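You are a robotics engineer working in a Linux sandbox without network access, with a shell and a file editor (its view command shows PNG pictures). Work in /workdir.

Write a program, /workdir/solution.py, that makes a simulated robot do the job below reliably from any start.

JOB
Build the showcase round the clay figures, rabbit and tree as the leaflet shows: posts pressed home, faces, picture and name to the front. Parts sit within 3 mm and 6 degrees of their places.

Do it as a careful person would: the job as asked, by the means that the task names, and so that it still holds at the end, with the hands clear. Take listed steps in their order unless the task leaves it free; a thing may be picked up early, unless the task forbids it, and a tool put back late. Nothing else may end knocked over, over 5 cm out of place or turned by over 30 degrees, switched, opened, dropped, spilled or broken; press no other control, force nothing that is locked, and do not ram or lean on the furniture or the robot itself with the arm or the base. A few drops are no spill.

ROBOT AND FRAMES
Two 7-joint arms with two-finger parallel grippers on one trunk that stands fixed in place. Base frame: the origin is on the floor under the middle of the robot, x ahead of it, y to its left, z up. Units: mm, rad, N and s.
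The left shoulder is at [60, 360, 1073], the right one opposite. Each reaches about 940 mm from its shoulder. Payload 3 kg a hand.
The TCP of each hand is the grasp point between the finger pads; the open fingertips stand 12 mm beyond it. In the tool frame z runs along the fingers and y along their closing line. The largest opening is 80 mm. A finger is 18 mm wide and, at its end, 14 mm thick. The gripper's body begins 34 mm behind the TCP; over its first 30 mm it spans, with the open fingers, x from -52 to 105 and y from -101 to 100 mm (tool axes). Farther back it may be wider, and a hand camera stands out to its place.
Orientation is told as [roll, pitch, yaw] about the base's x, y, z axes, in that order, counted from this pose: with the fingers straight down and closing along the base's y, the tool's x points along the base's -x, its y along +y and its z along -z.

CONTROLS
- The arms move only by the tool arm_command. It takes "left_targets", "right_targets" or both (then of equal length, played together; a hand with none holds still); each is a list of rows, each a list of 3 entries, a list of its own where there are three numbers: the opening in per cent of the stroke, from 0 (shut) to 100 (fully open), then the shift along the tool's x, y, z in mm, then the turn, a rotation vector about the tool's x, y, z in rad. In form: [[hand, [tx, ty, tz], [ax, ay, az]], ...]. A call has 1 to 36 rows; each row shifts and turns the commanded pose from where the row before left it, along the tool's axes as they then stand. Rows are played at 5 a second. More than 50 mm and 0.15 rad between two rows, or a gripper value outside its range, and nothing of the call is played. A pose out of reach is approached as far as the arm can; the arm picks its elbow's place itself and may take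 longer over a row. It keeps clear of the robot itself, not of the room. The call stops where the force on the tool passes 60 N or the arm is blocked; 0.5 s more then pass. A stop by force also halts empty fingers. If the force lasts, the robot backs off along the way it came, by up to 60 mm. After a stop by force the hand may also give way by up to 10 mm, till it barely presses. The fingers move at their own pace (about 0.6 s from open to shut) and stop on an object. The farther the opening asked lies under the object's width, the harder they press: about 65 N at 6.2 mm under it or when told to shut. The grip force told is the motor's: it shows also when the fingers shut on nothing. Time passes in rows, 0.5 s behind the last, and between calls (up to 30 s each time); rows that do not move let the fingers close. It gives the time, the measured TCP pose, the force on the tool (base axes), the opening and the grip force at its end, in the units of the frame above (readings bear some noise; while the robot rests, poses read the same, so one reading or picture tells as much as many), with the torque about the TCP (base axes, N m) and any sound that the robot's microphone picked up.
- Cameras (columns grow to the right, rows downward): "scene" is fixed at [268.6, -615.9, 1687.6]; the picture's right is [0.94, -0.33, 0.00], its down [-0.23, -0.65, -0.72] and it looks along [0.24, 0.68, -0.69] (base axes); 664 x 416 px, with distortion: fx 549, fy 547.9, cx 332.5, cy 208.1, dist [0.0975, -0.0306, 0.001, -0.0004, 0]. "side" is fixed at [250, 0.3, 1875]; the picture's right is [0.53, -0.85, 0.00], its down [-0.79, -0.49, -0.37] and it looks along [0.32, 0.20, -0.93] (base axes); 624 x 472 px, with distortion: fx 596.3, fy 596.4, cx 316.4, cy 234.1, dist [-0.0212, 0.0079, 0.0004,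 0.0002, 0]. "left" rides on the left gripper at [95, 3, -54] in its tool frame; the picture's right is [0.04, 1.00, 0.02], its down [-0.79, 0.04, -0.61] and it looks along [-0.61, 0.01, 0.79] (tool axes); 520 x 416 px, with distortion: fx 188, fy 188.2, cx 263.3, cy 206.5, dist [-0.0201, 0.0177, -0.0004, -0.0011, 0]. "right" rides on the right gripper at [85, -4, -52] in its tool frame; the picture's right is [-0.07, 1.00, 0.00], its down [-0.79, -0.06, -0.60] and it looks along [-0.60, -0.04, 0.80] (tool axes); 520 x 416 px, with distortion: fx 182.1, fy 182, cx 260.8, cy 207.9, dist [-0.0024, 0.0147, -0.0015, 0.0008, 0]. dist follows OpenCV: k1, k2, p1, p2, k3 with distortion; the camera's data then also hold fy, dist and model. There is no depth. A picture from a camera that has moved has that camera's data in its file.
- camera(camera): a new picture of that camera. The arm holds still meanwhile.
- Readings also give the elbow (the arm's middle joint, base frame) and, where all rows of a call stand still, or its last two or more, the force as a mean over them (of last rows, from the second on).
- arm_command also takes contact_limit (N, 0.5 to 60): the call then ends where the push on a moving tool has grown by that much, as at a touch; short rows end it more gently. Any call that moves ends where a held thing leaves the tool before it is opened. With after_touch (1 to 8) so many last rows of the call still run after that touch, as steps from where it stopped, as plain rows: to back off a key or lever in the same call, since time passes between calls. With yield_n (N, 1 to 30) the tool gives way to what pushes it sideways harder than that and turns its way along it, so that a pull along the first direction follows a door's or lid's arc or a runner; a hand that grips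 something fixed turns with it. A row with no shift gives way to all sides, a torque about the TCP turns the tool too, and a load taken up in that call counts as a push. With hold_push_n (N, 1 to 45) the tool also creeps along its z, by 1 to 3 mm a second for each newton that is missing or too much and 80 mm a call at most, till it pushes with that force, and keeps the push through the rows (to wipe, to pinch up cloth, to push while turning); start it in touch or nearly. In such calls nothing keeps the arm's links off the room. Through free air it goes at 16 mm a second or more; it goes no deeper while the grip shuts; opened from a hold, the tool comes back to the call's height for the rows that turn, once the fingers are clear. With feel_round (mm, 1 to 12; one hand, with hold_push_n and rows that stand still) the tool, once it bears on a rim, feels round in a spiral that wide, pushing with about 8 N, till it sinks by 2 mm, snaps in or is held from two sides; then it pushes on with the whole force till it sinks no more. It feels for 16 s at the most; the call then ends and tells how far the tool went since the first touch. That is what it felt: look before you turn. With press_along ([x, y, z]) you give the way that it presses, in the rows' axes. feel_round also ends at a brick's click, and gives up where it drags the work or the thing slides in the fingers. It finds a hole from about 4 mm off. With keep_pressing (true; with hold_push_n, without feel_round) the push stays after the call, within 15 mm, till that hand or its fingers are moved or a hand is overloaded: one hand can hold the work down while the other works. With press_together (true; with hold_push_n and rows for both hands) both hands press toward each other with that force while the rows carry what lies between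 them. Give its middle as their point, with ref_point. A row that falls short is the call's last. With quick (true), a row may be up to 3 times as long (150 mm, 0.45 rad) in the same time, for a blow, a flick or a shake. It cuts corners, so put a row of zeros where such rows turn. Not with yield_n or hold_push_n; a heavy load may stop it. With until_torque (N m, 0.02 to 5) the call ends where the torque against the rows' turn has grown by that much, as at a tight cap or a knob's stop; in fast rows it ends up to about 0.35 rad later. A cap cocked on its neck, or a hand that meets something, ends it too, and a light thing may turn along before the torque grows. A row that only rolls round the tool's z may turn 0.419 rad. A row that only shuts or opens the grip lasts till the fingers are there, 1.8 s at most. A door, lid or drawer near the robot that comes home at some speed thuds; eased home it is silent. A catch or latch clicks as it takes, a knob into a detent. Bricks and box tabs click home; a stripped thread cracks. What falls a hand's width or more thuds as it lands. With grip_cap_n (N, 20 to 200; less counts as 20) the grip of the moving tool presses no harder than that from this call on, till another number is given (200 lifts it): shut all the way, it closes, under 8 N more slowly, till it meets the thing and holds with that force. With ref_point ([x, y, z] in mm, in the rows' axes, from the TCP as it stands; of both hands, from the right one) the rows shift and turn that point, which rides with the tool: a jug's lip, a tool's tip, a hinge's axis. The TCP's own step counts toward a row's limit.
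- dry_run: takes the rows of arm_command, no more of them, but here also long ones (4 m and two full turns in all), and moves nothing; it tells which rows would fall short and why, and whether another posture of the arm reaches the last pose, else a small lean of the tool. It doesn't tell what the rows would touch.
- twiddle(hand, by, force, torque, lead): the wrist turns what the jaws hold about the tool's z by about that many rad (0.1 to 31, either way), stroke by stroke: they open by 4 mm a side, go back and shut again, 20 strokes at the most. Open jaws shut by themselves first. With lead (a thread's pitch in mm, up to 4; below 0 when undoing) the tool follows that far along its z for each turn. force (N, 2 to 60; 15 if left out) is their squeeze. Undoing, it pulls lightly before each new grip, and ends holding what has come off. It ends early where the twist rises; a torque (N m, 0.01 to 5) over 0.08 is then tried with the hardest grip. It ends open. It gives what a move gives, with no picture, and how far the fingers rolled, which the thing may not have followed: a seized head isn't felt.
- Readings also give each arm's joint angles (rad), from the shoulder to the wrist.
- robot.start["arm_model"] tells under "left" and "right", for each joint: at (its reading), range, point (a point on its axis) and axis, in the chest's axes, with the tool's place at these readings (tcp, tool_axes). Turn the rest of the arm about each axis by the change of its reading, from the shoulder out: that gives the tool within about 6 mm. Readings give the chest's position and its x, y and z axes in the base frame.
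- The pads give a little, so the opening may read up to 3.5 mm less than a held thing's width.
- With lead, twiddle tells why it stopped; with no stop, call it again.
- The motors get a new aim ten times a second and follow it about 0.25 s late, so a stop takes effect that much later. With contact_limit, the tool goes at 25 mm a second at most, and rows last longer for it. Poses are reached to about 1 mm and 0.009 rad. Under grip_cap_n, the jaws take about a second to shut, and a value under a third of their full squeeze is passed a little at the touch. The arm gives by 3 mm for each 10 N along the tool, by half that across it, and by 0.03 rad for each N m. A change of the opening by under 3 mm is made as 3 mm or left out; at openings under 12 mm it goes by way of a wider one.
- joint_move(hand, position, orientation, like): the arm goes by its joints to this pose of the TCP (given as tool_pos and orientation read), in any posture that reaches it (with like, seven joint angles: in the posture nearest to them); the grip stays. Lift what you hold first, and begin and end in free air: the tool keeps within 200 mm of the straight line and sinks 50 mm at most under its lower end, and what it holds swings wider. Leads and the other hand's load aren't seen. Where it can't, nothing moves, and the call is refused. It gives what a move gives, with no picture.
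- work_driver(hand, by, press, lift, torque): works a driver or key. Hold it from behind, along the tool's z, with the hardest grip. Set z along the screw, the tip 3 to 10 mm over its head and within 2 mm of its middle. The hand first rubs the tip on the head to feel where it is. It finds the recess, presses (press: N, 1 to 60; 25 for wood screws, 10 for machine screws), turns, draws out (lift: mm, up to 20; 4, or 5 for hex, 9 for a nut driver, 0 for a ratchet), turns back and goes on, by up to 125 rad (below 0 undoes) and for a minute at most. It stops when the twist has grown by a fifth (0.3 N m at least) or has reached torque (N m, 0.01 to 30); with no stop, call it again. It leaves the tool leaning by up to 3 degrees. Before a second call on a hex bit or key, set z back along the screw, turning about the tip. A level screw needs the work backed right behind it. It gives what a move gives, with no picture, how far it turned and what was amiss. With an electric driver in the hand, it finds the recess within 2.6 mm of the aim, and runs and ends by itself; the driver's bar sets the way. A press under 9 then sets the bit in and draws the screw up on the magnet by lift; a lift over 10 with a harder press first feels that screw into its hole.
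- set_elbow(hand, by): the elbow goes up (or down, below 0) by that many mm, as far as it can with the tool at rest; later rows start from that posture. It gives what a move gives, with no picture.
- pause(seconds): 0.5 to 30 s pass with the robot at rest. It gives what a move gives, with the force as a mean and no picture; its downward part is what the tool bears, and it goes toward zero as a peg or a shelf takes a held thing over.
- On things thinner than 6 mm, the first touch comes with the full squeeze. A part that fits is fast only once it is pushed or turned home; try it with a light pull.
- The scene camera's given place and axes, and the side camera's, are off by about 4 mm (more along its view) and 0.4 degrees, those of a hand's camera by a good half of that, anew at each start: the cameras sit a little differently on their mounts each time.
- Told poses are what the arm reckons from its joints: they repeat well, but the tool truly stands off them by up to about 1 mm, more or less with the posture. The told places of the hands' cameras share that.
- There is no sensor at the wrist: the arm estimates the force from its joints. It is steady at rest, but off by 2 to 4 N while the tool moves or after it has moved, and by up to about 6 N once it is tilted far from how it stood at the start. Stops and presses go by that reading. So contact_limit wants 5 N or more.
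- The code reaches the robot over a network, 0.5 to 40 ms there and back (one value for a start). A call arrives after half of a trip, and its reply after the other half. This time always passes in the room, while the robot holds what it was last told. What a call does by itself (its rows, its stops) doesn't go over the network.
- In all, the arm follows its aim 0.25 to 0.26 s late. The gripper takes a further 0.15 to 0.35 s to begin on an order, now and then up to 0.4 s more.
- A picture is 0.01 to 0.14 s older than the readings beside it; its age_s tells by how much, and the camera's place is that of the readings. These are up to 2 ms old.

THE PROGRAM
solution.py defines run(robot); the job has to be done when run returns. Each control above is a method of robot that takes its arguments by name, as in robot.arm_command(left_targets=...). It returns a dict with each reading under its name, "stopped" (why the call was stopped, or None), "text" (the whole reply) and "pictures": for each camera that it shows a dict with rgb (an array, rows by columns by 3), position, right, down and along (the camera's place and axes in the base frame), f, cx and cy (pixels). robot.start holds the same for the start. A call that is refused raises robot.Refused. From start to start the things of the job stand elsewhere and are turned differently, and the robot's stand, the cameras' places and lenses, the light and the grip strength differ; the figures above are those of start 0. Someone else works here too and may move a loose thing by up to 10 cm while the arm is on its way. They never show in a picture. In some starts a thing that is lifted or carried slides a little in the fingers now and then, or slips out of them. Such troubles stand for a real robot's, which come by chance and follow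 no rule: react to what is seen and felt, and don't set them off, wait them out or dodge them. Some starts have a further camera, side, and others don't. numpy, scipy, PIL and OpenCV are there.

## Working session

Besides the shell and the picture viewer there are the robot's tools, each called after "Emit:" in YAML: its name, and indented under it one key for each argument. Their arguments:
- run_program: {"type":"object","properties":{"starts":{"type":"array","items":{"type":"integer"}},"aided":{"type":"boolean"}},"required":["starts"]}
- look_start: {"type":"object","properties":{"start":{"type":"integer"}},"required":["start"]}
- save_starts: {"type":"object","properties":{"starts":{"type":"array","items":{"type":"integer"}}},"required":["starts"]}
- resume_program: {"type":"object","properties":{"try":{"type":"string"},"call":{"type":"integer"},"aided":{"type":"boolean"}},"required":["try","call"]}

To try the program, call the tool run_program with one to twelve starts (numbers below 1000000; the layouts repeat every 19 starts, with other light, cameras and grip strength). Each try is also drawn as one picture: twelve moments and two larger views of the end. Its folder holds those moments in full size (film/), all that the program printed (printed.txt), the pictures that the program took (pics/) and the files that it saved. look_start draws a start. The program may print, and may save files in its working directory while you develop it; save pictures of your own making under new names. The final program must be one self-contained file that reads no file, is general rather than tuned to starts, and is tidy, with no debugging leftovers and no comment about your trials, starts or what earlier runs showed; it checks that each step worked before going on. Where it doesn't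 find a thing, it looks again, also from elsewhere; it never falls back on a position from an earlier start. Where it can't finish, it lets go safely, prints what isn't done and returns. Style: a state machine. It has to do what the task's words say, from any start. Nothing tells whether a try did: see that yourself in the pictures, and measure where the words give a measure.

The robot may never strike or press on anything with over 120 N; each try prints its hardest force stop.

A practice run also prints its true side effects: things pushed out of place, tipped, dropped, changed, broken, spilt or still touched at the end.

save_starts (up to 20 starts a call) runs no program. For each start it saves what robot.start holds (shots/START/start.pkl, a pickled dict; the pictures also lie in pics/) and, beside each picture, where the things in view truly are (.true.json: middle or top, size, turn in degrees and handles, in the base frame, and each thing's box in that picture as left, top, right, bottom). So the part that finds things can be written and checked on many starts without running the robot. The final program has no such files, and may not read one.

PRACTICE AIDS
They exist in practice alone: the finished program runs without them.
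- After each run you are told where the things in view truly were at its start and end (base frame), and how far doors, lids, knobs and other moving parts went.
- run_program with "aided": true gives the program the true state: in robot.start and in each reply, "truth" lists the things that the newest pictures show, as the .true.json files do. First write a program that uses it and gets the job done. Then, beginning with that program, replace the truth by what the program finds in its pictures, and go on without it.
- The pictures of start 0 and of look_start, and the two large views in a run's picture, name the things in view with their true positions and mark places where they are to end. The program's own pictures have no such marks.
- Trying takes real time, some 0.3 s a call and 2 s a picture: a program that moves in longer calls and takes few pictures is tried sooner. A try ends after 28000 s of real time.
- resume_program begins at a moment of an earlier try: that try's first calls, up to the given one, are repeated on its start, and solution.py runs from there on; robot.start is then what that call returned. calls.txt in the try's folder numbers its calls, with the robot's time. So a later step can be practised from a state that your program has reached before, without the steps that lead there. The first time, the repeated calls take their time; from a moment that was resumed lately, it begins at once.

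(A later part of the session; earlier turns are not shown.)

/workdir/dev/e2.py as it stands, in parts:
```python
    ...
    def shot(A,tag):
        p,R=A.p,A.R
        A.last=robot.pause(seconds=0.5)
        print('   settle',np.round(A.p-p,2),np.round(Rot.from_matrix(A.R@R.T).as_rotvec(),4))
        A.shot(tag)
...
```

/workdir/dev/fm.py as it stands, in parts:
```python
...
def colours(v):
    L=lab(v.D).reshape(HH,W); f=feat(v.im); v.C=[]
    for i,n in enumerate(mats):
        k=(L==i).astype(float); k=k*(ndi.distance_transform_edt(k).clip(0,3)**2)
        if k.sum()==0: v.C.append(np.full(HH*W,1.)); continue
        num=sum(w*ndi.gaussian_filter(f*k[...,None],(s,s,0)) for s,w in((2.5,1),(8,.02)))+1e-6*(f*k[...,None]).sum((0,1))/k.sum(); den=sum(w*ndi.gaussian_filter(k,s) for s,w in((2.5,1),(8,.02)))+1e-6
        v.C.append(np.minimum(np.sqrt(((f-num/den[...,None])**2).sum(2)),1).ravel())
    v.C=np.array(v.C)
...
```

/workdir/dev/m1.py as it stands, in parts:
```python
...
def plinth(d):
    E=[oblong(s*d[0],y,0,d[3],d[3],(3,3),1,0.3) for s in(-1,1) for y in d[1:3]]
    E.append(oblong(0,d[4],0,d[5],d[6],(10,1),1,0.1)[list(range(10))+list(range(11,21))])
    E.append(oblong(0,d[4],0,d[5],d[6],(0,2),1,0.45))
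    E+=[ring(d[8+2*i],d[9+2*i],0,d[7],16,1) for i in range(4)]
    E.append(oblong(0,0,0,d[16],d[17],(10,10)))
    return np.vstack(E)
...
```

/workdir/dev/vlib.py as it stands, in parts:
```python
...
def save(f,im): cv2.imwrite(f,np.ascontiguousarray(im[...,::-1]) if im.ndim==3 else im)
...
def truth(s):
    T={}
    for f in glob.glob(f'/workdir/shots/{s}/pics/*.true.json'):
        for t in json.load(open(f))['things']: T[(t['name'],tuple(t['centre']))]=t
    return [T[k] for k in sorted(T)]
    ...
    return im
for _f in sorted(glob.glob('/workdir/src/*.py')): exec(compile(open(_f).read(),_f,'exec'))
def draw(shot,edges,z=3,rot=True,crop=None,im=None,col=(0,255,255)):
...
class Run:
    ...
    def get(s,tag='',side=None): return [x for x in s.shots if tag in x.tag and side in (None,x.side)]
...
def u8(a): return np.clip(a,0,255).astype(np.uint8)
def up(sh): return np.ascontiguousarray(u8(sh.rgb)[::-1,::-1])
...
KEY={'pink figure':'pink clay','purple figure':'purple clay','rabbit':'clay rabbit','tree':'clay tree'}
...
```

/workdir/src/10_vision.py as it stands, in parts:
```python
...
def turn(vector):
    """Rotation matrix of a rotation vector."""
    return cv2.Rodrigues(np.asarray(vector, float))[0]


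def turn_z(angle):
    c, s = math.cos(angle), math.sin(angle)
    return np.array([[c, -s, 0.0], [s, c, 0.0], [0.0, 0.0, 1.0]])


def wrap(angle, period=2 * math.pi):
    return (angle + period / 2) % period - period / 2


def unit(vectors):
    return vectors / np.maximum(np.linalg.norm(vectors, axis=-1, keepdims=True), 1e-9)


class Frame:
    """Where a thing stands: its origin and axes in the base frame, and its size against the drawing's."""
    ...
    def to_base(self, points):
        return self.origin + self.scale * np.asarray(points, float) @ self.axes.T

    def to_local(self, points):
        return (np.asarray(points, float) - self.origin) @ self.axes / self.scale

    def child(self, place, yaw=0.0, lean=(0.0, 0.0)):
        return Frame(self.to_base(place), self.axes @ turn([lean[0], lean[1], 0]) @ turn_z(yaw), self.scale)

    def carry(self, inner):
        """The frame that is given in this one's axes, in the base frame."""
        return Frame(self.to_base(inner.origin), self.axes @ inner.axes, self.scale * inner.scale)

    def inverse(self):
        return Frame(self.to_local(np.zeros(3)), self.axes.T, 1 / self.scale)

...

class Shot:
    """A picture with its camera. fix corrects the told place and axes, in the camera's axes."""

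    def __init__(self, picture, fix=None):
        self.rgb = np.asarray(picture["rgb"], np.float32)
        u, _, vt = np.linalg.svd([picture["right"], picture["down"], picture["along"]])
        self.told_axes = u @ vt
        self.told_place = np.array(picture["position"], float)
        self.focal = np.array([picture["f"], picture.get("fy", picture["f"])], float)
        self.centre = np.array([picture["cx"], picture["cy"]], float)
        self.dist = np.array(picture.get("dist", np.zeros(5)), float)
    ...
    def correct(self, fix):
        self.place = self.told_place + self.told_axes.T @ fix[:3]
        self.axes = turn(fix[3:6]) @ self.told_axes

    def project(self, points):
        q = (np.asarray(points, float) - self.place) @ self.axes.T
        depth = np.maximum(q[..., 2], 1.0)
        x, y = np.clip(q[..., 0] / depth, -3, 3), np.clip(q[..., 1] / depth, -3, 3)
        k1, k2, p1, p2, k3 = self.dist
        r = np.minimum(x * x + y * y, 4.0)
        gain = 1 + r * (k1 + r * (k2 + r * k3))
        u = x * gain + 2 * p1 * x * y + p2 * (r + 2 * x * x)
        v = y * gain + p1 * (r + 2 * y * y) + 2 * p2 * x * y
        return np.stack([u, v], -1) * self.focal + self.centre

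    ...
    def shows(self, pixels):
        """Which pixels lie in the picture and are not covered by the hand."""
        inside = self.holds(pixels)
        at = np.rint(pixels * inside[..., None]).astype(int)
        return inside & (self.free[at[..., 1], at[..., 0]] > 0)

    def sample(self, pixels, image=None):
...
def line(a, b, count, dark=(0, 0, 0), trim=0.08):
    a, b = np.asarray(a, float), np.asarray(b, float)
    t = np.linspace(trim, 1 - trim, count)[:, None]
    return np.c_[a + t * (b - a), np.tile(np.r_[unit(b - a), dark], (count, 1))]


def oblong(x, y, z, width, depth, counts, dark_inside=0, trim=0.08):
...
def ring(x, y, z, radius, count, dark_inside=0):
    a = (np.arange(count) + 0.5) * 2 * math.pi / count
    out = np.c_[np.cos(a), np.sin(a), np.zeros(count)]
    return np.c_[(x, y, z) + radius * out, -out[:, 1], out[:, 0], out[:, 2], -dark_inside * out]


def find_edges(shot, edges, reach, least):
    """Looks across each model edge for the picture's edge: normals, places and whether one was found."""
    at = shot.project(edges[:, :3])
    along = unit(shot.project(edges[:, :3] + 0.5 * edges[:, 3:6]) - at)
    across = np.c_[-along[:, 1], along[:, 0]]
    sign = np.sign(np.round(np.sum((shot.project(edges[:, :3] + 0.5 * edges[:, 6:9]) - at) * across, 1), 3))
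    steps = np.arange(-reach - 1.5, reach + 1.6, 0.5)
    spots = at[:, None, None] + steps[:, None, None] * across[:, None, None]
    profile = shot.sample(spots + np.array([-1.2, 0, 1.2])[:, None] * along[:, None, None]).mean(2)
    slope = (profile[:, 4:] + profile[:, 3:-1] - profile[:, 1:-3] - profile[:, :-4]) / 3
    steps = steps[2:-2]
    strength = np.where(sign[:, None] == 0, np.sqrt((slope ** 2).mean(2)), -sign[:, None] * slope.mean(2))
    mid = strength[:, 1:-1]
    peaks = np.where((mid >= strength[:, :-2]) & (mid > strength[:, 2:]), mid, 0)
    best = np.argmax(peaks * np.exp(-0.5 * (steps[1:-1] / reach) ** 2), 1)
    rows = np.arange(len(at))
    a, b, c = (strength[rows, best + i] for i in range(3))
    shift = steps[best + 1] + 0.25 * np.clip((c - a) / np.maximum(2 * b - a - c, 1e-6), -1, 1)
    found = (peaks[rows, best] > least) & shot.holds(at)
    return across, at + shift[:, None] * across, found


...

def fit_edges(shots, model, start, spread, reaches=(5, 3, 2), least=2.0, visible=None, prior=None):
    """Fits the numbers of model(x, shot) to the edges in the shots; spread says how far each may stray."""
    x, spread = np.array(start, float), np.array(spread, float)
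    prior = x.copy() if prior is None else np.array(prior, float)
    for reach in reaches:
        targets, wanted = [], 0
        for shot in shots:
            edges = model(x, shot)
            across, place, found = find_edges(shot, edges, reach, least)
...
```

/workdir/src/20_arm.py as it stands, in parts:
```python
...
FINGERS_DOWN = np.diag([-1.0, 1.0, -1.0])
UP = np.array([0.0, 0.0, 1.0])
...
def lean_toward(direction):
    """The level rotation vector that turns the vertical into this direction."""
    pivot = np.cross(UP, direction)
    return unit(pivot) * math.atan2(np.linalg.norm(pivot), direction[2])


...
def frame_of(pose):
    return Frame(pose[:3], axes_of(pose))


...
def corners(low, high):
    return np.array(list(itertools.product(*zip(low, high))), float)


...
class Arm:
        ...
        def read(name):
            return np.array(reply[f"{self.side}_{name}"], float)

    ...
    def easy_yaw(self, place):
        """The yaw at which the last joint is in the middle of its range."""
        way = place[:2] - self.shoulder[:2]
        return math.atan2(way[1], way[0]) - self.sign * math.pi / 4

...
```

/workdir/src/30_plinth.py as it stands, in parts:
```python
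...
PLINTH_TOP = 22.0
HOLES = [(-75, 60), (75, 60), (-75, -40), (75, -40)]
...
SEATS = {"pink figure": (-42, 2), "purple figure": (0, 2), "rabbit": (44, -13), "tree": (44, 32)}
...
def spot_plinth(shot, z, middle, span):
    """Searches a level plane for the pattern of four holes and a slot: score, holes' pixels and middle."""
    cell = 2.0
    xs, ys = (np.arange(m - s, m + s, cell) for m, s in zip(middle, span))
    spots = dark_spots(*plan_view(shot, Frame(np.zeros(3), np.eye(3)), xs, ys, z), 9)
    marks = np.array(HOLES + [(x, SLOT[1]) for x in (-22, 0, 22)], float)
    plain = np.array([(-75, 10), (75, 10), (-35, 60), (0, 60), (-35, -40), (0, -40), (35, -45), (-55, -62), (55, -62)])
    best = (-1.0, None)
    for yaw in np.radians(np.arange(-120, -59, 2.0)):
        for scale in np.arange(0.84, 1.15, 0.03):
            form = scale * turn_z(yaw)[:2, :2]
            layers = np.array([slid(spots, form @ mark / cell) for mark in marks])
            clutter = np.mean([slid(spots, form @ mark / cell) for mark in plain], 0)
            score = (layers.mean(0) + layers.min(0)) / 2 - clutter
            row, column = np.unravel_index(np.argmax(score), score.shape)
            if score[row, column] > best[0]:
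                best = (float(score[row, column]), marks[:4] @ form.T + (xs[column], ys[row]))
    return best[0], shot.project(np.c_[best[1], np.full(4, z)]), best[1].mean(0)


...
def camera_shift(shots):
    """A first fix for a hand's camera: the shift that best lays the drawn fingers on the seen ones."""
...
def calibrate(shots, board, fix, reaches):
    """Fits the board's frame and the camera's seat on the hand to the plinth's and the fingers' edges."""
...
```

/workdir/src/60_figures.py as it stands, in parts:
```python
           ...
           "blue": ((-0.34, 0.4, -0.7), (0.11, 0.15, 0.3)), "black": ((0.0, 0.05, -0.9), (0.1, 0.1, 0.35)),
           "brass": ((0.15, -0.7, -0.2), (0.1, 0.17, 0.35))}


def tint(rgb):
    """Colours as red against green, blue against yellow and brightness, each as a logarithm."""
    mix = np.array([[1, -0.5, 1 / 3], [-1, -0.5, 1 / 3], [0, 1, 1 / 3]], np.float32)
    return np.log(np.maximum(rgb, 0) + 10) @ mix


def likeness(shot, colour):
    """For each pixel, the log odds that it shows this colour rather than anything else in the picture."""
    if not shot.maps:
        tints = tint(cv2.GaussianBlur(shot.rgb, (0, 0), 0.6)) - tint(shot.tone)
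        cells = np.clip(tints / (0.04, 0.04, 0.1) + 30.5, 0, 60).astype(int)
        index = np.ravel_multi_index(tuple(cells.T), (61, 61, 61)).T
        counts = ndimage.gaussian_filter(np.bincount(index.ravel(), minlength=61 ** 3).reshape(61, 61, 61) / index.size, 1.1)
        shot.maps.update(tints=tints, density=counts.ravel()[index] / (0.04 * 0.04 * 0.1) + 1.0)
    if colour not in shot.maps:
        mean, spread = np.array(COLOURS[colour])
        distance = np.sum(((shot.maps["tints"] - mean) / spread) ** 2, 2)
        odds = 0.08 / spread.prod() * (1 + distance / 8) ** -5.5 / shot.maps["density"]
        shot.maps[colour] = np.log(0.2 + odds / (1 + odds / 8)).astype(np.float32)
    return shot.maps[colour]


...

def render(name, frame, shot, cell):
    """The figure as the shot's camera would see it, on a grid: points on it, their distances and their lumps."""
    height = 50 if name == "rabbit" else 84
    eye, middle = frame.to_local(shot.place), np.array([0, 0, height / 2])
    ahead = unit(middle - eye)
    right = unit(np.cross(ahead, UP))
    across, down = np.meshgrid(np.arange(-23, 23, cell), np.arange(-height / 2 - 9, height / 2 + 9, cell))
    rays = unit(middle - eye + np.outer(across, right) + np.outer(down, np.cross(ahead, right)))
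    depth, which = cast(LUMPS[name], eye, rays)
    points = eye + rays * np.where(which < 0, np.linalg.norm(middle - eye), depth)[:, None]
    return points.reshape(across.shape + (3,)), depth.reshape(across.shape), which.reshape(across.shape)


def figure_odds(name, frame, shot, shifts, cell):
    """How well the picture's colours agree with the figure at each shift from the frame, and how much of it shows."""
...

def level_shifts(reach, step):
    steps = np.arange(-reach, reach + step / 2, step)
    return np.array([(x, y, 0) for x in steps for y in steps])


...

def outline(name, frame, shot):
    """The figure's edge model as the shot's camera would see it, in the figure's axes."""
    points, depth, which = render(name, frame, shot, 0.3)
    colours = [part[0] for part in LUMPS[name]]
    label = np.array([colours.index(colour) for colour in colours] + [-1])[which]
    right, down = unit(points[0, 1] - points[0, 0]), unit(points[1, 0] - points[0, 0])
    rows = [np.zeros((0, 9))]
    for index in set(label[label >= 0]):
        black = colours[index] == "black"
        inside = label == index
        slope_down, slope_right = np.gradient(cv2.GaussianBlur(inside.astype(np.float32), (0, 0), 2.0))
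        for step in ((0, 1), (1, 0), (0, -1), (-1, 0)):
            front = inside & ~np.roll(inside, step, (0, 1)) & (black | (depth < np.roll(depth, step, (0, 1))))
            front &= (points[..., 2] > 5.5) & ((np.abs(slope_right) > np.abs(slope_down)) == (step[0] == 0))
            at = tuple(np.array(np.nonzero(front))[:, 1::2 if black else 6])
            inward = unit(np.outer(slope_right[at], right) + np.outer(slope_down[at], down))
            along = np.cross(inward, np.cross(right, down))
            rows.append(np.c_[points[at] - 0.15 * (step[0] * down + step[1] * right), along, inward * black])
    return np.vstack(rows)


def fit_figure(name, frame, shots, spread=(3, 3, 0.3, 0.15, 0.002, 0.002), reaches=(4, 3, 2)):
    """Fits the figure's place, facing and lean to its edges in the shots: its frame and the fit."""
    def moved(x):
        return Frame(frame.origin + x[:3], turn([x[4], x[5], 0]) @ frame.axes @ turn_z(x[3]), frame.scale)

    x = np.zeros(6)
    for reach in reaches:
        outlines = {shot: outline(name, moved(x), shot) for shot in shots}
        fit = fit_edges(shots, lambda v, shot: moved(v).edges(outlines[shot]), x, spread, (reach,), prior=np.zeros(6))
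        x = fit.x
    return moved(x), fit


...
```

View /workdir/v/a.png

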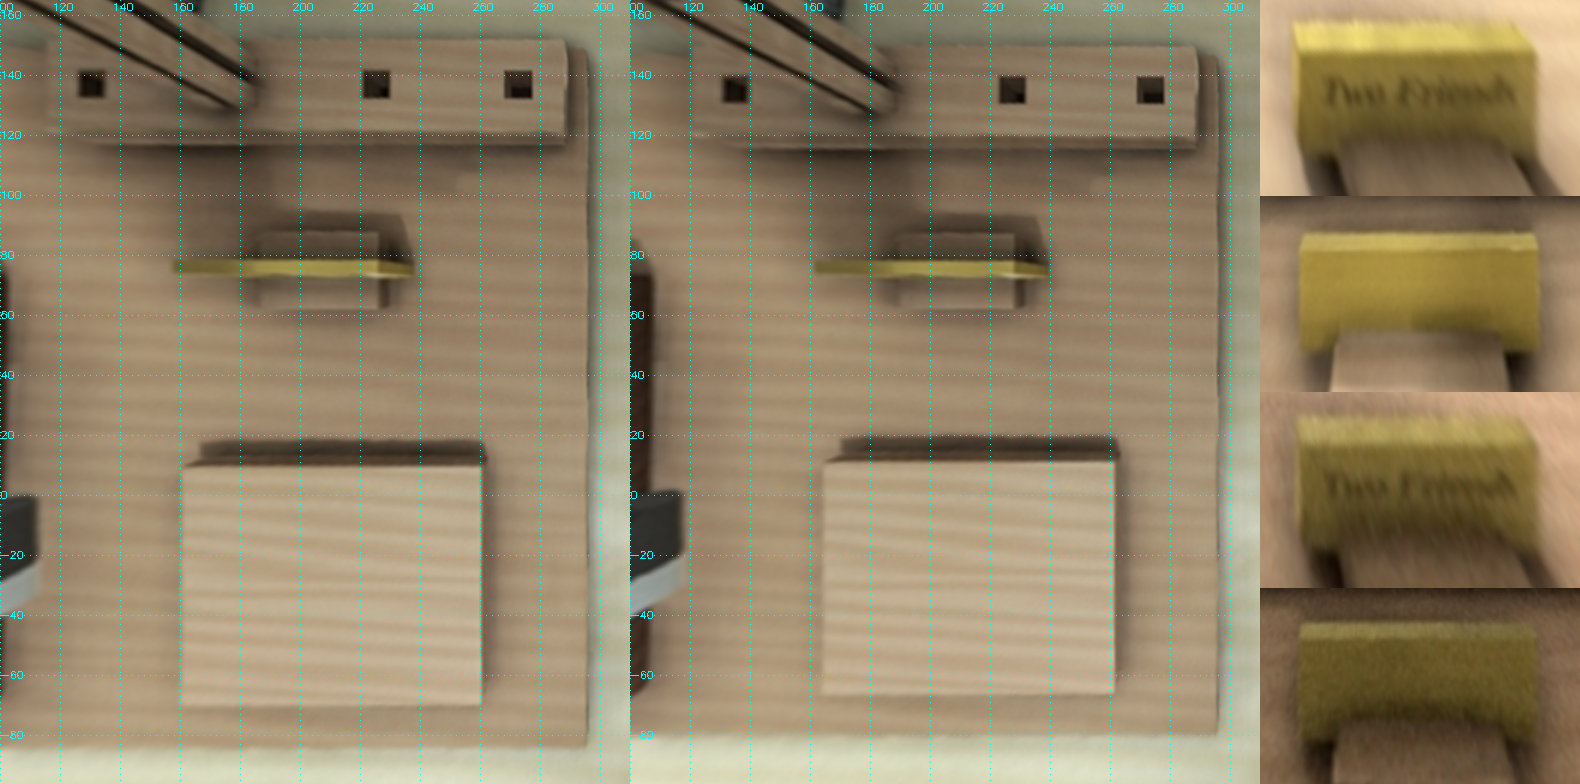

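```bash
cd /workdir && cp -r src /tmp/src_old
python - <<'E'
import re
p='/workdir/src/'
s=open(p+'00_head.py').read()
open(p+'00_head.py','w').write('''"""Builds the showcase round the clay figures in the leaflet's order, guided by the hands' cameras and by touch."""

import copy
import itertools
import math
from collections import namedtuple

import cv2
import numpy as np
from scipy import ndimage

''')
s=open(p+'10_vision.py').read()
s=s.replace('''

class Shot:''','''
    def shifted(self, way):
        return Frame(self.origin + way, self.axes, self.scale)

    def nudged(self, about, change):
        """This frame, shifted along and turned about the axes of another."""
        swing = about.axes @ turn(change[3:]) @ about.axes.T
        return Frame(about.origin + swing @ (self.origin - about.origin) + about.axes @ change[:3],
                     swing @ self.axes, self.scale)


LEVEL = Frame(np.zeros(3), np.eye(3))


class Shot:''')
s=s.replace('''    def project(self, points):''','''    def filtered(self, mix):
        """This shot in one tone, mixed from the logarithms of its colours."""
        if mix not in self.maps:
            tone = np.log(cv2.GaussianBlur(self.rgb, (0, 0), 0.6) + 20) @ np.array(mix, np.float32)
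            other = self.maps[mix] = copy.copy(self)
            other.rgb, other.maps = 100 * np.exp(np.clip(tone - np.median(tone), -3, 1))[..., None], {}
        return self.maps[mix]

    def light(self, blur):
        if blur not in self.maps:
            self.maps[blur] = np.log(cv2.GaussianBlur(self.rgb, (0, 0), blur) + 20).reshape(self.rgb.shape)
        return self.maps[blur]

    def project(self, points):''')
s=s.replace('''def find_edges(shot, edges, reach, least):
    """Looks across each model edge for the picture's edge: normals, places and whether one was found."""
    at = shot.project(edges[:, :3])
    along = unit(shot.project(edges[:, :3] + 0.5 * edges[:, 3:6]) - at)
    across = np.c_[-along[:, 1], along[:, 0]]
    sign = np.sign(np.round(np.sum((shot.project(edges[:, :3] + 0.5 * edges[:, 6:9]) - at) * across, 1), 3))
''','''def box_outline(size, eye, step):
    """The outline, dark inside, of a box that stands on the origin."""
    half, middle, rows = np.array(size) / 2, np.array([0, 0, size[2] / 2]), []
    for axis, s, t in itertools.product(range(3), (-1, 1), (-1, 1)):
        along, first, second = np.roll(np.eye(3), -axis, 0) * [[1], [s], [t]]
        centre = middle + (first + second) * half
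        if ((eye - centre) @ first > 0) != ((eye - centre) @ second > 0):
            count = math.ceil(size[axis] / step)
            rows.append(line(centre - along * half, centre + along * half, count, -first - second, 0.5 / count))
    return np.vstack(rows)


def in_picture(shot, edges):
    """The edges' pixels, their directions along and across, and the sign of their dark side."""
    at = shot.project(edges[:, :3])
    along = unit(shot.project(edges[:, :3] + 0.5 * edges[:, 3:6]) - at)
    across = np.c_[-along[:, 1], along[:, 0]]
    dark = shot.project(edges[:, :3] + 0.5 * edges[:, 6:9]) - at
    return at, along, across, np.sign(np.round(np.sum(dark * across, 1), 3))


def edge_votes(shot, edges, shifts, width):
    """How clearly the edges show at each shift, summed over them, and how many of them are in view."""
    _, _, across, sign = in_picture(shot, edges)
    pixels, light = shot.project(edges[:, :3] + shifts[:, None]), shot.light(0.55 * width)
    step = shot.sample(pixels - width * across, light) - shot.sample(pixels + width * across, light)
    step = np.where(sign == 0, np.sqrt(np.mean(step ** 2, 2)), sign * step.mean(2))
    seen = shot.shows(pixels)
    return np.sum(step / (np.abs(step) + 0.12) * seen, 1), seen.sum(1)


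def find_edges(shot, edges, reach):
    """Looks across each model edge for the picture's edge: normals, places and whether one was found."""
    at, along, across, sign = in_picture(shot, edges)
''')
s=s.replace("> least) &","> 2.0) &").replace("least=2.0, ","").replace("reach, least)","reach)")
open(p+'10_vision.py','w').write(s)
s=open(p+'30_plinth.py').read().replace("Frame(np.zeros(3), np.eye(3))","LEVEL"); open(p+'30_plinth.py','w').write(s)
s=open(p+'60_figures.py').read()
s=s.replace("if not shot.maps:",'if "tints" not in shot.maps:').replace(''',
           "brass": ((0.15, -0.7, -0.2), (0.1, 0.17, 0.35))}''','}')
s=s.replace('''def render(name, frame, shot, cell):
    """The figure as the shot's camera would see it, on a grid''','''def render(name, eye, cell):
    """The figure as it looks from the eye, on a grid''').replace("eye, middle = frame.to_local(shot.place), np.array","middle = np.array")
s=s.replace("render(name, frame, shot, cell)","render(name, frame.to_local(shot.place), cell)")
s=s[:s.index("def level_shifts")]+s[s.index("def outline"):s.index("\n\ndef fit_figure")]
s=s.replace('''def outline(name, frame, shot):
    """The figure's edge model as the shot's camera would see it, in the figure's axes."""
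    points, depth, which = render(name, frame, shot, 0.3)''','''def figure_outline(name, eye):
    """The figure's edge model as it looks from the eye, in the figure's axes."""
    points, depth, which = render(name, eye, 0.3)''')
open(p+'60_figures.py','w').write(s)
E
rm src/62_parts.py
cat > src/50_plan.py <<'E'


# ---------------------------------------------------------------- room for the hand

# Solids are upright prisms with rounded corners in the board's frame:
# x, y, yaw, half width, half depth, radius of the corners and top.

TABLE = (0, 310, 0, 900, 500, 0, -12)
BOARD = (5, 32, 0, 290, 125, 0, 0)
PANE_RACK = (-195, 67, 0, 35, 80, 0, 15)
POST_RACK = (205, 135, 0, 85, 15, 0, 14)
HOLDER = (205, 75, 0, 20, 12, 0, 8)
PAD = (210, -30, 0, 50, 40, 0, 10)
GROUND = [TABLE, BOARD, PANE_RACK, POST_RACK, HOLDER, PAD]
KEEP_OFF = [(-620, 360, 0, 300, 300, 0, 50), (650, 350, 0, 300, 300, 0, 50)]
LEAFLET_FOOT, LEAFLET_NORMAL = np.array([0, 193, -12]), np.array([0, -0.892, 0.451])

# A grasp has the TCP at a point of the thing. At yaw 0 the fingers close along its x and the camera
# is on its -y side; pitch leans the hand toward the camera's side.
Grasp = namedtuple("Grasp", "point yaw pitch width opening cost")
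Plan = namedtuple("Plan", "arm grasp source goal")


def box_points(low, high, step):
    """Points on the faces of a box."""
    sides = [np.linspace(a, b, max(2, math.ceil((b - a) / step) + 1)) for a, b in zip(low, high)]
    points = np.array(list(itertools.product(*sides)))
    return points[np.any((points == low) | (points == high), 1)]


FINGER_POINTS = np.vstack([box_points((-9, 0, -8), (9, 14.5, 12), 5), box_points((-10, 6, -16), (10, 21, -14), 5),
                           box_points((-11, 11, -34), (11, 27, -23), 6)])
BODY_POINTS = np.vstack([box_points((-21, -101, -70), (21, 101, -35), 12),
                         box_points((-32, -101, -110), (32, 101, -80), 30),
                         box_points((-53, -18, -83), (-30, 18, -45), 10),
                         box_points((80, -20, -60), (104, 20, -46), 10),
                         box_points((68, -20, -86), (116, 20, -60), 12),
                         box_points((-70, -70, -270), (70, 70, -112), 45)])


def hand_points(opening):
    return np.vstack([(FINGER_POINTS + (0, opening / 2, 0)) * (1, s, 1) for s in (-1, 1)] + [BODY_POINTS])


def held_by(grasp, scale):
    """The thing's frame in the tool's axes."""
    axes = (turn_z(grasp.yaw + math.pi / 2) @ turn([0, -grasp.pitch, 0]) @ FINGERS_DOWN).T
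    return Frame(-scale * axes @ grasp.point, axes, scale)


def beside(points, solids):
    """For each solid and point, how far the point lies beside the solid as seen from above."""
    x, y, yaw, width, depth, radius, _ = np.array(solids, float).T[:, :, None]
    flat = (points[:, 0] - x + 1j * (points[:, 1] - y)) * np.exp(-1j * yaw)
    dx, dy = np.abs(flat.real) - width, np.abs(flat.imag) - depth
    return np.hypot(np.maximum(dx, 0), np.maximum(dy, 0)) + np.minimum(np.maximum(dx, dy), 0) - radius


def top_under(points, solids):
    return np.max(np.where(beside(points, solids) < 0, np.array(solids)[:, 6:], TABLE[6]), 0)


def gap_to(points, solids):
    """The least distance from the points to the solids."""
    aside, above = beside(points, solids), points[:, 2] - np.array(solids)[:, 6:]
    return np.min(np.hypot(np.maximum(aside, 0), np.maximum(above, 0)) + np.minimum(np.maximum(aside, above), 0))


def clearance(arm, pose, opening, solids):
    """How near the hand comes to anything at this pose."""
    points = arm.board.to_local(frame_of(pose).to_base(hand_points(opening)))
    return arm.board.scale * min(gap_to(points, solids), np.min((points - LEAFLET_FOOT) @ LEAFLET_NORMAL) - 5)


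def strain(arm, pose, opening, solids, rise):
    """What speaks against this pose; infinite where the arm cannot take it and rise from it."""
    twist, lean = abs(pose[3] - arm.easy_yaw(pose)), np.linalg.norm(pose[4:])
    slack = min(arm.slack(pose), arm.slack(shifted(pose, rise * UP)))
    if twist > 2.5 or slack < 10 or lean > 1.25:
        return math.inf
    room = clearance(arm, pose, opening, solids)
    if room < 1.5:
        return math.inf
    return 0.1 * twist + max(twist - 1.8, 0) + 1.5 * lean + max(35 - slack, 0) / 15 + max(9 - room, 0) ** 2 / 12


def choose_plan(arms, grasps, sources, goals, solids, rise):
    """The plan with the least strain, or None. Sources and goals are frames, each with a cost."""
    def cost_at(arm, grasp, frame, lift):
        return strain(arm, arm.holding(held_by(grasp, arm.board.scale), frame), grasp.opening, solids, lift)

    picks = [(0.7 * rank + extra + grasp.cost + cost_at(arm, grasp, source, 30), arm, grasp, source)
             for rank, arm in enumerate(arms) for grasp in grasps for extra, source in sources]
    least, best = math.inf, None
    for cost, arm, grasp, source in sorted(picks, key=lambda pick: pick[0]):
        for extra, goal in goals:
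            if cost + extra < least:
                total = cost + extra + cost_at(arm, grasp, goal, rise)
                if total < least:
                    least, best = total, Plan(arm, grasp, source, goal)
    return best
E
cat > src/70_parts.py <<'E'


# ---------------------------------------------------------------- the things of the job

NO_SHIFT = np.zeros((1, 3))
PITCHES = np.arange(-6, 6) * 0.15


def spaced(reach, step):
    count = int(reach / step)
    return np.arange(-count, count + 1) * step


def turns(count, full=2 * math.pi):
    return np.arange(count) * full / count


def level_shifts(reach, step):
    return np.array([(x, y, 0) for x in spaced(reach, step) for y in spaced(reach, step)])


def tilt_of(frame):
    return math.acos(np.clip(frame.axes[2, 2], -1, 1))


def stood_up(frame):
    return Frame(frame.origin, turn(-lean_toward(frame.axes[:, 2])) @ frame.axes, frame.scale)


class Thing:
    """How a thing looks and how it is handled. frame is where it was last seen, in the board's frame."""

    bulk = []  # upright prisms round it: half width, half depth, radius of the corners, top
    foot = 0.0  # how far it reaches under its origin
    nest = None  # the solid that it may stand in, and its origin's height there
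    mix = None  # the mix of colours in which it is darker than what lies behind it
    grid, blur = 4.0, 2.5  # a search's step in mm and the width of its edges in pixels
    sure = 0.4  # the score from which it counts as seen
    spread = (3, 3, 2, 0.01, 0.01, 0.1)  # how far a fit may shift and turn it
    side = "right"  # the half of the board where it is looked for first
    symmetry = 1  # in how many ways round it fits its place
    entry = 6.0  # how deep it goes into its place
    squeeze = 200.0
    sway = 0.0  # the lean in the fingers that need not be made good
    snaps = False

    def __init__(self, name, place=(0, 0, 0), yaw=0.0):
        self.name, self.home = name, LEVEL.child(place, yaw)
        self.frame, self.built = None, False

    @property
    def height(self):
        return self.bulk[-1][3]

    def hull(self):
        return np.vstack([corners((-w - r, -d - r, -self.foot), (w + r, d + r, top)) for w, d, r, top in self.bulk])

    def solids(self):
        tops = [self.frame.to_base((0, 0, top)) for *_, top in self.bulk]
        return [(*top[:2], self.frame.yaw, *shape[:3], top[2]) for top, shape in zip(tops, self.bulk)]

    def edges(self, eye):
        """Its edge model as it looks from the eye, in its own axes."""
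        raise NotImplementedError

    def grasps(self, scale):
        raise NotImplementedError

    def stances(self):
        """The ways in which it may stand, in groups, the likelier first."""
        return [[LEVEL]]

    def sources(self):
        return [(0.0, stood_up(self.frame))]

    def goals(self, plinth):
        return [(0.0, plinth.carry(self.home).child((0, 0, 0), yaw)) for yaw in turns(self.symmetry)]

    def at_home(self, plinth):
        off = plinth.carry(self.home).inverse().carry(self.frame)
        turned = abs(wrap(off.yaw, 2 * math.pi / self.symmetry))
        return np.linalg.norm(off.origin) < 2.8 and max(turned, tilt_of(off)) < 0.06

    def seen_in(self, shot):
        return shot.filtered(self.mix) if self.mix else shot

    def score(self, frame, shots, shifts=NO_SHIFT, coarse=False):
        """How well the shots show it at each shift from the frame."""
        votes, count = np.sum([edge_votes(self.seen_in(shot), frame.edges(self.edges(frame.to_local(shot.place))),
                                          shifts, self.blur if coarse else 1.3) for shot in shots], 0)
        return votes / (count + 12)

    def best_of(self, frames, shots, shifts, coarse=False):
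        scores = np.array([self.score(frame, shots, shifts, coarse) for frame in frames])
        which, where = np.unravel_index(np.argmax(scores), scores.shape)
        return scores[which, where], frames[which].shifted(shifts[where])

    def fit(self, frame, shots, spread, about=None, reaches=(4, 3, 2)):
        """The frame that lays its edges on those in the shots."""
        about = about or frame.child((0, 0, self.height / 2))
        shots, change = [self.seen_in(shot) for shot in shots], np.zeros(6)
        for reach in reaches:
            edges = {shot: self.edges(frame.nudged(about, change).to_local(shot.place)) for shot in shots}
            change = fit_edges(shots, lambda x, shot: frame.nudged(about, x).edges(edges[shot]),
                               change, spread, (reach,), prior=np.zeros(6)).x
        return frame.nudged(about, change)

    def measure(self, frame, shots):
        """Its exact frame from a rough one, both in the base frame, with the score."""
        turned = [frame.child((0, 0, 0), yaw) for yaw in (-0.06, 0, 0.06)]
        frame = self.fit(self.best_of(turned, shots, level_shifts(6, 1.5))[1], shots, self.spread)
        return self.score(frame, shots)[0], frame

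    def search(self, board, shots, near, reach, taken):
        """Where the shots show it within reach of a place, as frames on the board, the clearest first."""
        tile = level_shifts(31, self.grid)
        for stances in self.stances():
            peaks, found = [], []
            for middle in level_shifts(reach, 60) + (*near[:2], 0):
                places = middle + tile
                places[:, 2] = top_under(places, GROUND) + self.foot
                if self.nest:
                    places[beside(places, self.nest[:1])[0] < 0, 2] = self.nest[1]
                places = places[np.all(beside(places, KEEP_OFF + taken) > 4, 0) & (np.abs(places[:, 1]) < 185)]
                if len(places):
                    peaks.append(self.best_of([board.child(middle).carry(stance) for stance in stances], shots,
                                              board.to_base(places) - board.to_base(middle), coarse=True))
            peaks.sort(key=lambda peak: -peak[0])
            exact = [self.measure(frame, shots) for score, frame in peaks[:8] if score > 0.7 * peaks[0][0]]
            for score, frame in sorted(exact, key=lambda peak: -peak[0]):
                if score > 0.6 * self.sure and all(np.linalg.norm(frame.origin - other) > 25 for other in found):
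                    found.append(frame.origin)
                    yield board.inverse().carry(frame)


class Figure(Thing):
    side, entry, squeeze, sway, sure = "left", 5.0, 20.0, 0.15, 0.3
    spread = (3, 3, 0.3, 0.002, 0.002, 0.15)
    holds = []  # where it can be gripped: point, width and cost

    def __init__(self, name):
        super().__init__(name, (*SEATS[name], PLINTH_TOP - self.entry))

    def edges(self, eye):
        return figure_outline(self.name, eye)

    def score(self, frame, shots, shifts=NO_SHIFT, coarse=False):
        odds, shown = np.sum([figure_odds(self.name, frame, shot, shifts, 4.0 if coarse else 1.2) for shot in shots], 0)
        return odds / (shown + (600 if coarse else 200))

    def measure(self, frame, shots):
        frame = self.best_of([frame], shots, level_shifts(10, 2), coarse=True)[1]
        turned = [frame.child((0, 0, 0), yaw) for yaw in turns(24 // self.symmetry)]
        frame = self.fit(self.best_of(turned, shots, level_shifts(4, 1))[1], shots, self.spread)
        return self.score(frame, shots)[0], frame

    def grasps(self, scale):
        return [Grasp(point, yaw, pitch, width * scale, width * scale + 10, cost)
                for point, width, cost in self.holds for yaw in turns(24) for pitch in PITCHES]

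    def goals(self, plinth):
        """Where there is no room to seat it facing the front, it is seated as nearly so as can be, and taken anew."""
        seat = plinth.carry(self.home)
        return super().goals(plinth) + [(6 + abs(wrap(yaw)), seat.child((0, 0, 0), yaw)) for yaw in turns(12)[1:]]


class Doll(Figure):
    bulk = [(0, 0, 16, 45), (0, 0, 14, 66), (0, 0, 10, 72), (0, 0, 6, 80)]
    holds = [((0, 0.5, 61), 26.5, 0.0)]


class Rabbit(Figure):
    bulk = [(0, 0, 15, 8), (0, 0, 12, 36), (0, 0, 8, 50)]
    holds = [((0, -3.6, 33), 16.5, 0.0), ((0, -3.6, 37), 16.5, 1.0)]


class Tree(Figure):
    bulk = [(0, 0, 20, 36), (0, 0, 17, 52), (0, 0, 12, 70), (0, 0, 9, 78), (0, 0, 5, 85)]
    holds = [((0, 0, 60), 30.5, 0.0)]
    symmetry = 24


class Post(Thing):
    """Its origin is at its shoulder, over the tenon."""

    bulk = [(8, 8, 0, 100), (0, 0, 3, 108)]
    foot, nest, entry, symmetry, snaps = 10.0, (POST_RACK, 14), 10.0, 4, True
    grid, blur, sure = 1.5, 1.3, 0.5

    @staticmethod
    def edges(eye):
        rows = []
        for yaw in turns(4):
            side = LEVEL.child((0, 0, 0), yaw)
            x, y, _ = side.to_local(eye)
            face = [line((2 * s, -8, 100), (8 * s, -8, 100), 2, trim=0.35) for s in (-1, 1)]
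            for s in (-1, 1):
                if -y - 8 > 0.4 * abs(x):
                    face += [line((2 * s, -8, 0), (2 * s, -8, 100), 12, (-s, 0, 0), 0.04),
                             line((2 * s, -8, 0), (8 * s, -8, 0), 2, trim=0.4)]
                if y < -8 and s * x < 8:
                    face.append(line((8 * s, -8, 0), (8 * s, -8, 100), 12, trim=0.04))
            rows.append(side.edges(np.vstack(face)))
        return np.vstack(rows)

    def stances(self):
        return [[LEVEL], [LEVEL.child((0, 0, 0), yaw) for yaw in (-0.5, 0.5)]]

    def grasps(self, scale):
        return [Grasp((0, 0, 78), yaw, pitch, 16 * scale, 16 * scale + 12, 0.0) for yaw in turns(4) for pitch in PITCHES]


class Slab(Thing):
    """A flat part that stands on its edge, with its length along x."""

    def edges(self, eye):
        length, thickness, _, height = self.bulk[0]
        rows = box_outline((2 * length, 2 * thickness, height), eye, height / 14)
        return rows[(rows[:, 2] > 0.1) | (np.abs(rows[:, 0]) > length - 9)]

    def face(self, frame, shot, reach, heights):
        """What the shot shows on the face that is turned to it, a row for each height; None if it is out of view."""
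        x, z = np.meshgrid(np.linspace(-reach, reach, 40), heights)
        y = np.full(x.shape, np.sign(frame.to_local(shot.place)[1]) * self.bulk[0][1])
        pixels = shot.project(frame.to_base(np.stack([x, y, z], -1)))
        return tint(shot.sample(pixels)) - tint(shot.tone) if shot.shows(pixels).mean() > 0.9 else None


class Pane(Slab):
    nest, mix, side, entry, symmetry, sure = (PANE_RACK, 3), (3, -3, 0), "left", 100.0, 2, 0.3
    spread = (3, 3, 1, 0.06, 0.003, 0.05)
    painted = False

    def __init__(self, name, length, place, yaw):
        super().__init__(name, (*place, PLINTH_TOP), yaw)
        self.bulk = [(length / 2, 1.5, 0, 98)]

    def stances(self):
        return [[LEVEL.child((0, 0, 0), 0, (lean, 0)) for lean in (-0.07, 0, 0.07)],
                [LEVEL.child((0, 0, 0), yaw) for yaw in turns(30, math.pi)]]

    def redness(self, frame, shots):
        faces = [self.face(frame, shot, 40, (20, 28, 36)) for shot in shots]
        return max([np.median(face[..., 0]) for face in faces if face is not None], default=0.0)

    def measure(self, frame, shots):
        score, frame = super().measure(frame, shots)
        return score * ((self.redness(frame, shots) < -0.2) == self.painted), frame

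    def sources(self):
        """It has some play in the rack, and the closing fingers set its lean."""
        return [(20 * abs(lean), stood_up(self.frame).child((0, 0, 0), 0, (lean, 0))) for lean in (0, -0.05, 0.05)]

    def grasps(self, scale):
        return [Grasp((x, 0, 90), yaw, pitch, 3.0, 13.0, abs(x) / 25) for x in spaced(self.bulk[0][0] - 20, 12.5)
                for yaw in (-math.pi / 2, math.pi / 2) for pitch in PITCHES]


class Backdrop(Pane):
    """Its picture is on its -y face."""

    painted, symmetry = True, 1


class Lid(Thing):
    bulk = [(85, 60, 0, 6), (0, 0, 11, 25)]
    entry, symmetry, grid, blur = 8.0, 2, 6.0, 4.0
    nest = ((*PAD[:5], 30, 0), PAD[6])

    def edges(self, eye):
        return np.vstack([oblong(0, 0, 6, 170, 120, (12, 9), 1)] + [ring(x, y - 10, 6, 2.85, 6) for x, y in HOLES])

    def stances(self):
        return [[LEVEL.child((0, 0, 0), yaw) for yaw in turns(30, math.pi)]]

    def grasps(self, scale):
        return [Grasp((0, 0, 22), yaw, pitch, 21 * scale, 40.0, 2 * abs(math.sin(yaw)))
                for yaw in turns(24) for pitch in spaced(0.3, 0.15)]


class Plate(Slab):
    """Its name is on its -y face."""

    bulk = [(30, 2, 0, 26)]
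    nest, mix, grid, blur = (HOLDER, 3), (0.7, -1.7, 1), 3.0, 2.0

    def stances(self):
        return [[LEVEL.child((0, 0, 0), yaw) for yaw in turns(18, math.pi)]]

    def lettering(self, frame, shot):
        face = self.face(frame, shot, 22, (9.5, 14, 15, 16, 17, 22.5))
        if face is None:
            return None
        light = face[..., 2].mean(1)
        return light[[0, -1]].mean() - light[1:-1].mean()
E
cat > dev/t15.py <<'E'
exec(open('/workdir/dev/vlib.py').read())
import time
for s in map(int,sys.argv[1:]):
    R=Run(f'005_start{s}')
    for side,things in (('left',[Rabbit('rabbit'),Tree('tree'),Doll('pink figure'),Doll('purple figure'),Backdrop('backdrop',140,(0,0),0),Pane('wide',140,(0,0),0),Pane('narrow',90,(0,0),0)]),('right',[Post('post'),Lid('lid'),Plate('name plate')])):
        S0=R.get('survey',side); S=R.get(side,side); B,fx,_=calibrate(S0,S[0].board,camera_shift(S0[:2]),(6,4,3,2,2))
        for sh in S: sh.correct(fx)
        print(s,side,[B.to_local(x.tool.origin).round() for x in S[:2]])
        for th in things:
            t0=time.time(); st=th.stances()[:1]; th.stances=lambda:st
            out=list(th.search(B,S[:2],(-150 if side=='left' else 190,30),180,[(0,0,0,90,75,0,22)]))
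            print('  ',th.name,'cpu %.1f'%(time.time()-t0),'true',[(B.to_local(t['centre'])[:2].round(1).tolist(),round(np.degrees(wrap(np.radians(t['yaw'])-B.yaw)))) for t in truth(s) if KEY.get(th.name,th.name) in t['name']][:2])
            for f in out[:6]:
                F=B.carry(f); print('        %.2f'%th.score(F,S[:2])[0],f.origin.round(1),'%.0f %.1f'%(np.degrees(f.yaw),np.degrees(tilt_of(f))),'%.2f'%th.redness(F,S[:2]) if isinstance(th,Pane) else '')
E
export OMP_NUM_THREADS=1; (python dev/t15.py 15 > /tmp/a.txt 2>&1 &  python dev/t15.py 16 > /tmp/b.txt 2>&1; wait); cat /tmp/a.txt /tmp/b.txt
```

```text
15 left [array([-180.,  -10.,  199.]), array([-150.,  130.,  199.])]
   rabbit cpu 0.4 true [([-271.9, -56.6], -117)]
        0.60 [-271.6  -55.9   -0. ] -111 0.0 
   tree cpu 0.3 true [([-144.9, -49.6], -78)]
        1.27 [-145.6  -49.4    0. ] 0 0.0 
   pink figure cpu 0.6 true [([-212.7, -64.1], -167)]
        1.17 [-212.9  -63.3    0. ] -167 0.0 
   purple figure cpu 0.7 true [([-84.9, 106.5], -142)]
        1.21 [-85.2 106.6  -0. ] -142 0.0 
   backdrop cpu 0.4 true [([-195.3, 137.7], 0)]
        0.66 [-195.2  134.3    3.6] 0 3.4 -0.24
   wide cpu 0.4 true [([-194.8, 92.6], 0)]
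   narrow cpu 0.4 true [([-194.8, 2.5], 0), ([-195.3, 47.5], 0)]
        0.45 [-195.5   -0.     2.8] -0 3.1 0.04
15 right [array([205.,  -0., 202.]), array([205.,  60., 152.])]
   post cpu 1.6 true [([272.8, 134.5], -180), ([226.8, 135.0], -180)]
        0.65 [135.1 135.7  14.1] 3 0.1 
        0.64 [227.3 136.2  13.5] 0 0.1 
        0.62 [181.1 134.6  14.2] 4 0.2 
        0.57 [272.2 129.2   8.7] -4 0.2 
        0.49 [230.5 175.2  -3.3] 5 0.1 
   lid cpu 3.6 true [([201.8, -17.1], 13)]
        0.37 [201.8 -16.7   9.4] 13 0.1 
        0.27 [146.2  -6.1  11.5] 89 0.3 
        0.27 [234.1  33.3   9.4] 90 0.1 
        0.27 [238.6  84.9  -0.1] 96 0.1 
        0.25 [217.4 182.5 -11.8] 0 0.1 
        0.25 [170.3  17.6  10.4] 3 0.0 
   name plate cpu 4.6 true [([205.6, 75.1], -180)]
        0.45 [205.2  76.2   3.2] 1 0.1 
16 left [array([-180.,  -10.,  199.]), array([-150.,  130.,  199.])]
   rabbit cpu 0.5 true [([-234.3, -57.0], -118)]
        0.78 [-233.4  -57.7   -0. ] -119 0.0 
   tree cpu 0.3 true [([-142.0, -70.8], 133)]
        0.99 [-141.7  -71.6    0. ] 1 0.0 
   pink figure cpu 0.7 true [([-192.6, -64.6], -92)]
        0.45 [-192.5  -64.9    0. ] -93 0.0 
   purple figure cpu 0.7 true [([-76.2, 127.0], 17)]
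        0.87 [-75.2 126.6  -0.1] 17 0.0 
   backdrop cpu 0.4 true [([-196.2, 137.7], 0)]
        0.62 [-195.   134.6    3.1] 0 3.5 -0.26
   wide cpu 0.4 true [([-196.1, 92.6], 0)]
   narrow cpu 0.4 true [([-196.1, 2.3], 0), ([-196.1, 47.5], 0)]
        0.42 [-110.8  -79.4    0.1] 5 4.8 0.04
        0.30 [-195.1    0.3    3. ] -1 2.2 -0.02
16 right [array([205.,   1., 196.]), array([205.,  61., 147.])]
   post cpu 1.5 true [([135.2, 134.9], -175), ([181.1, 134.7], -5)]
        0.68 [180.9 135.1  14.1] -3 0.2 
        0.67 [135.3 134.5  14.4] 6 0.1 
        0.66 [227.1 135.3  13.6] 6 0.1 
        0.60 [272.4 130.    8.2] -3 0.3 
        0.47 [176.  177.2  -1.3] -9 0.1 
   lid cpu 3.5 true [([201.8, -46.8], -179)]
        0.30 [212.6 178.4 -12.7] -3 0.0 
        0.29 [228.7 -66.7   9.6] 89 0.0 
        0.28 [ 34.  -81.5   0.5] 92 0.1 
        0.26 [146.4 126.9  14.2] -0 0.0 
        0.26 [233.9  28.4  10.2] 93 0.1 
   name plate cpu 4.9 true [([198.3, 58.2], 176)]
```

```bash
cd /workdir && cat > dev/t14.py <<'E'
exec(open('/workdir/dev/vlib.py').read())
ims=[]
for s in (16,9,12):
    R=Run(f'005_start{s}'); sh=R.get('right','right')[0]
    ims+=[up(sh)]+[u8(1.3*sh.filtered(m).rgb[::-1,::-1,0]) for m in ((-1,2.2,-1),(1,-2,1))]
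save('v/a.png',tile(ims,3))
E
python dev/t14.py
```

```text
(no output)
```

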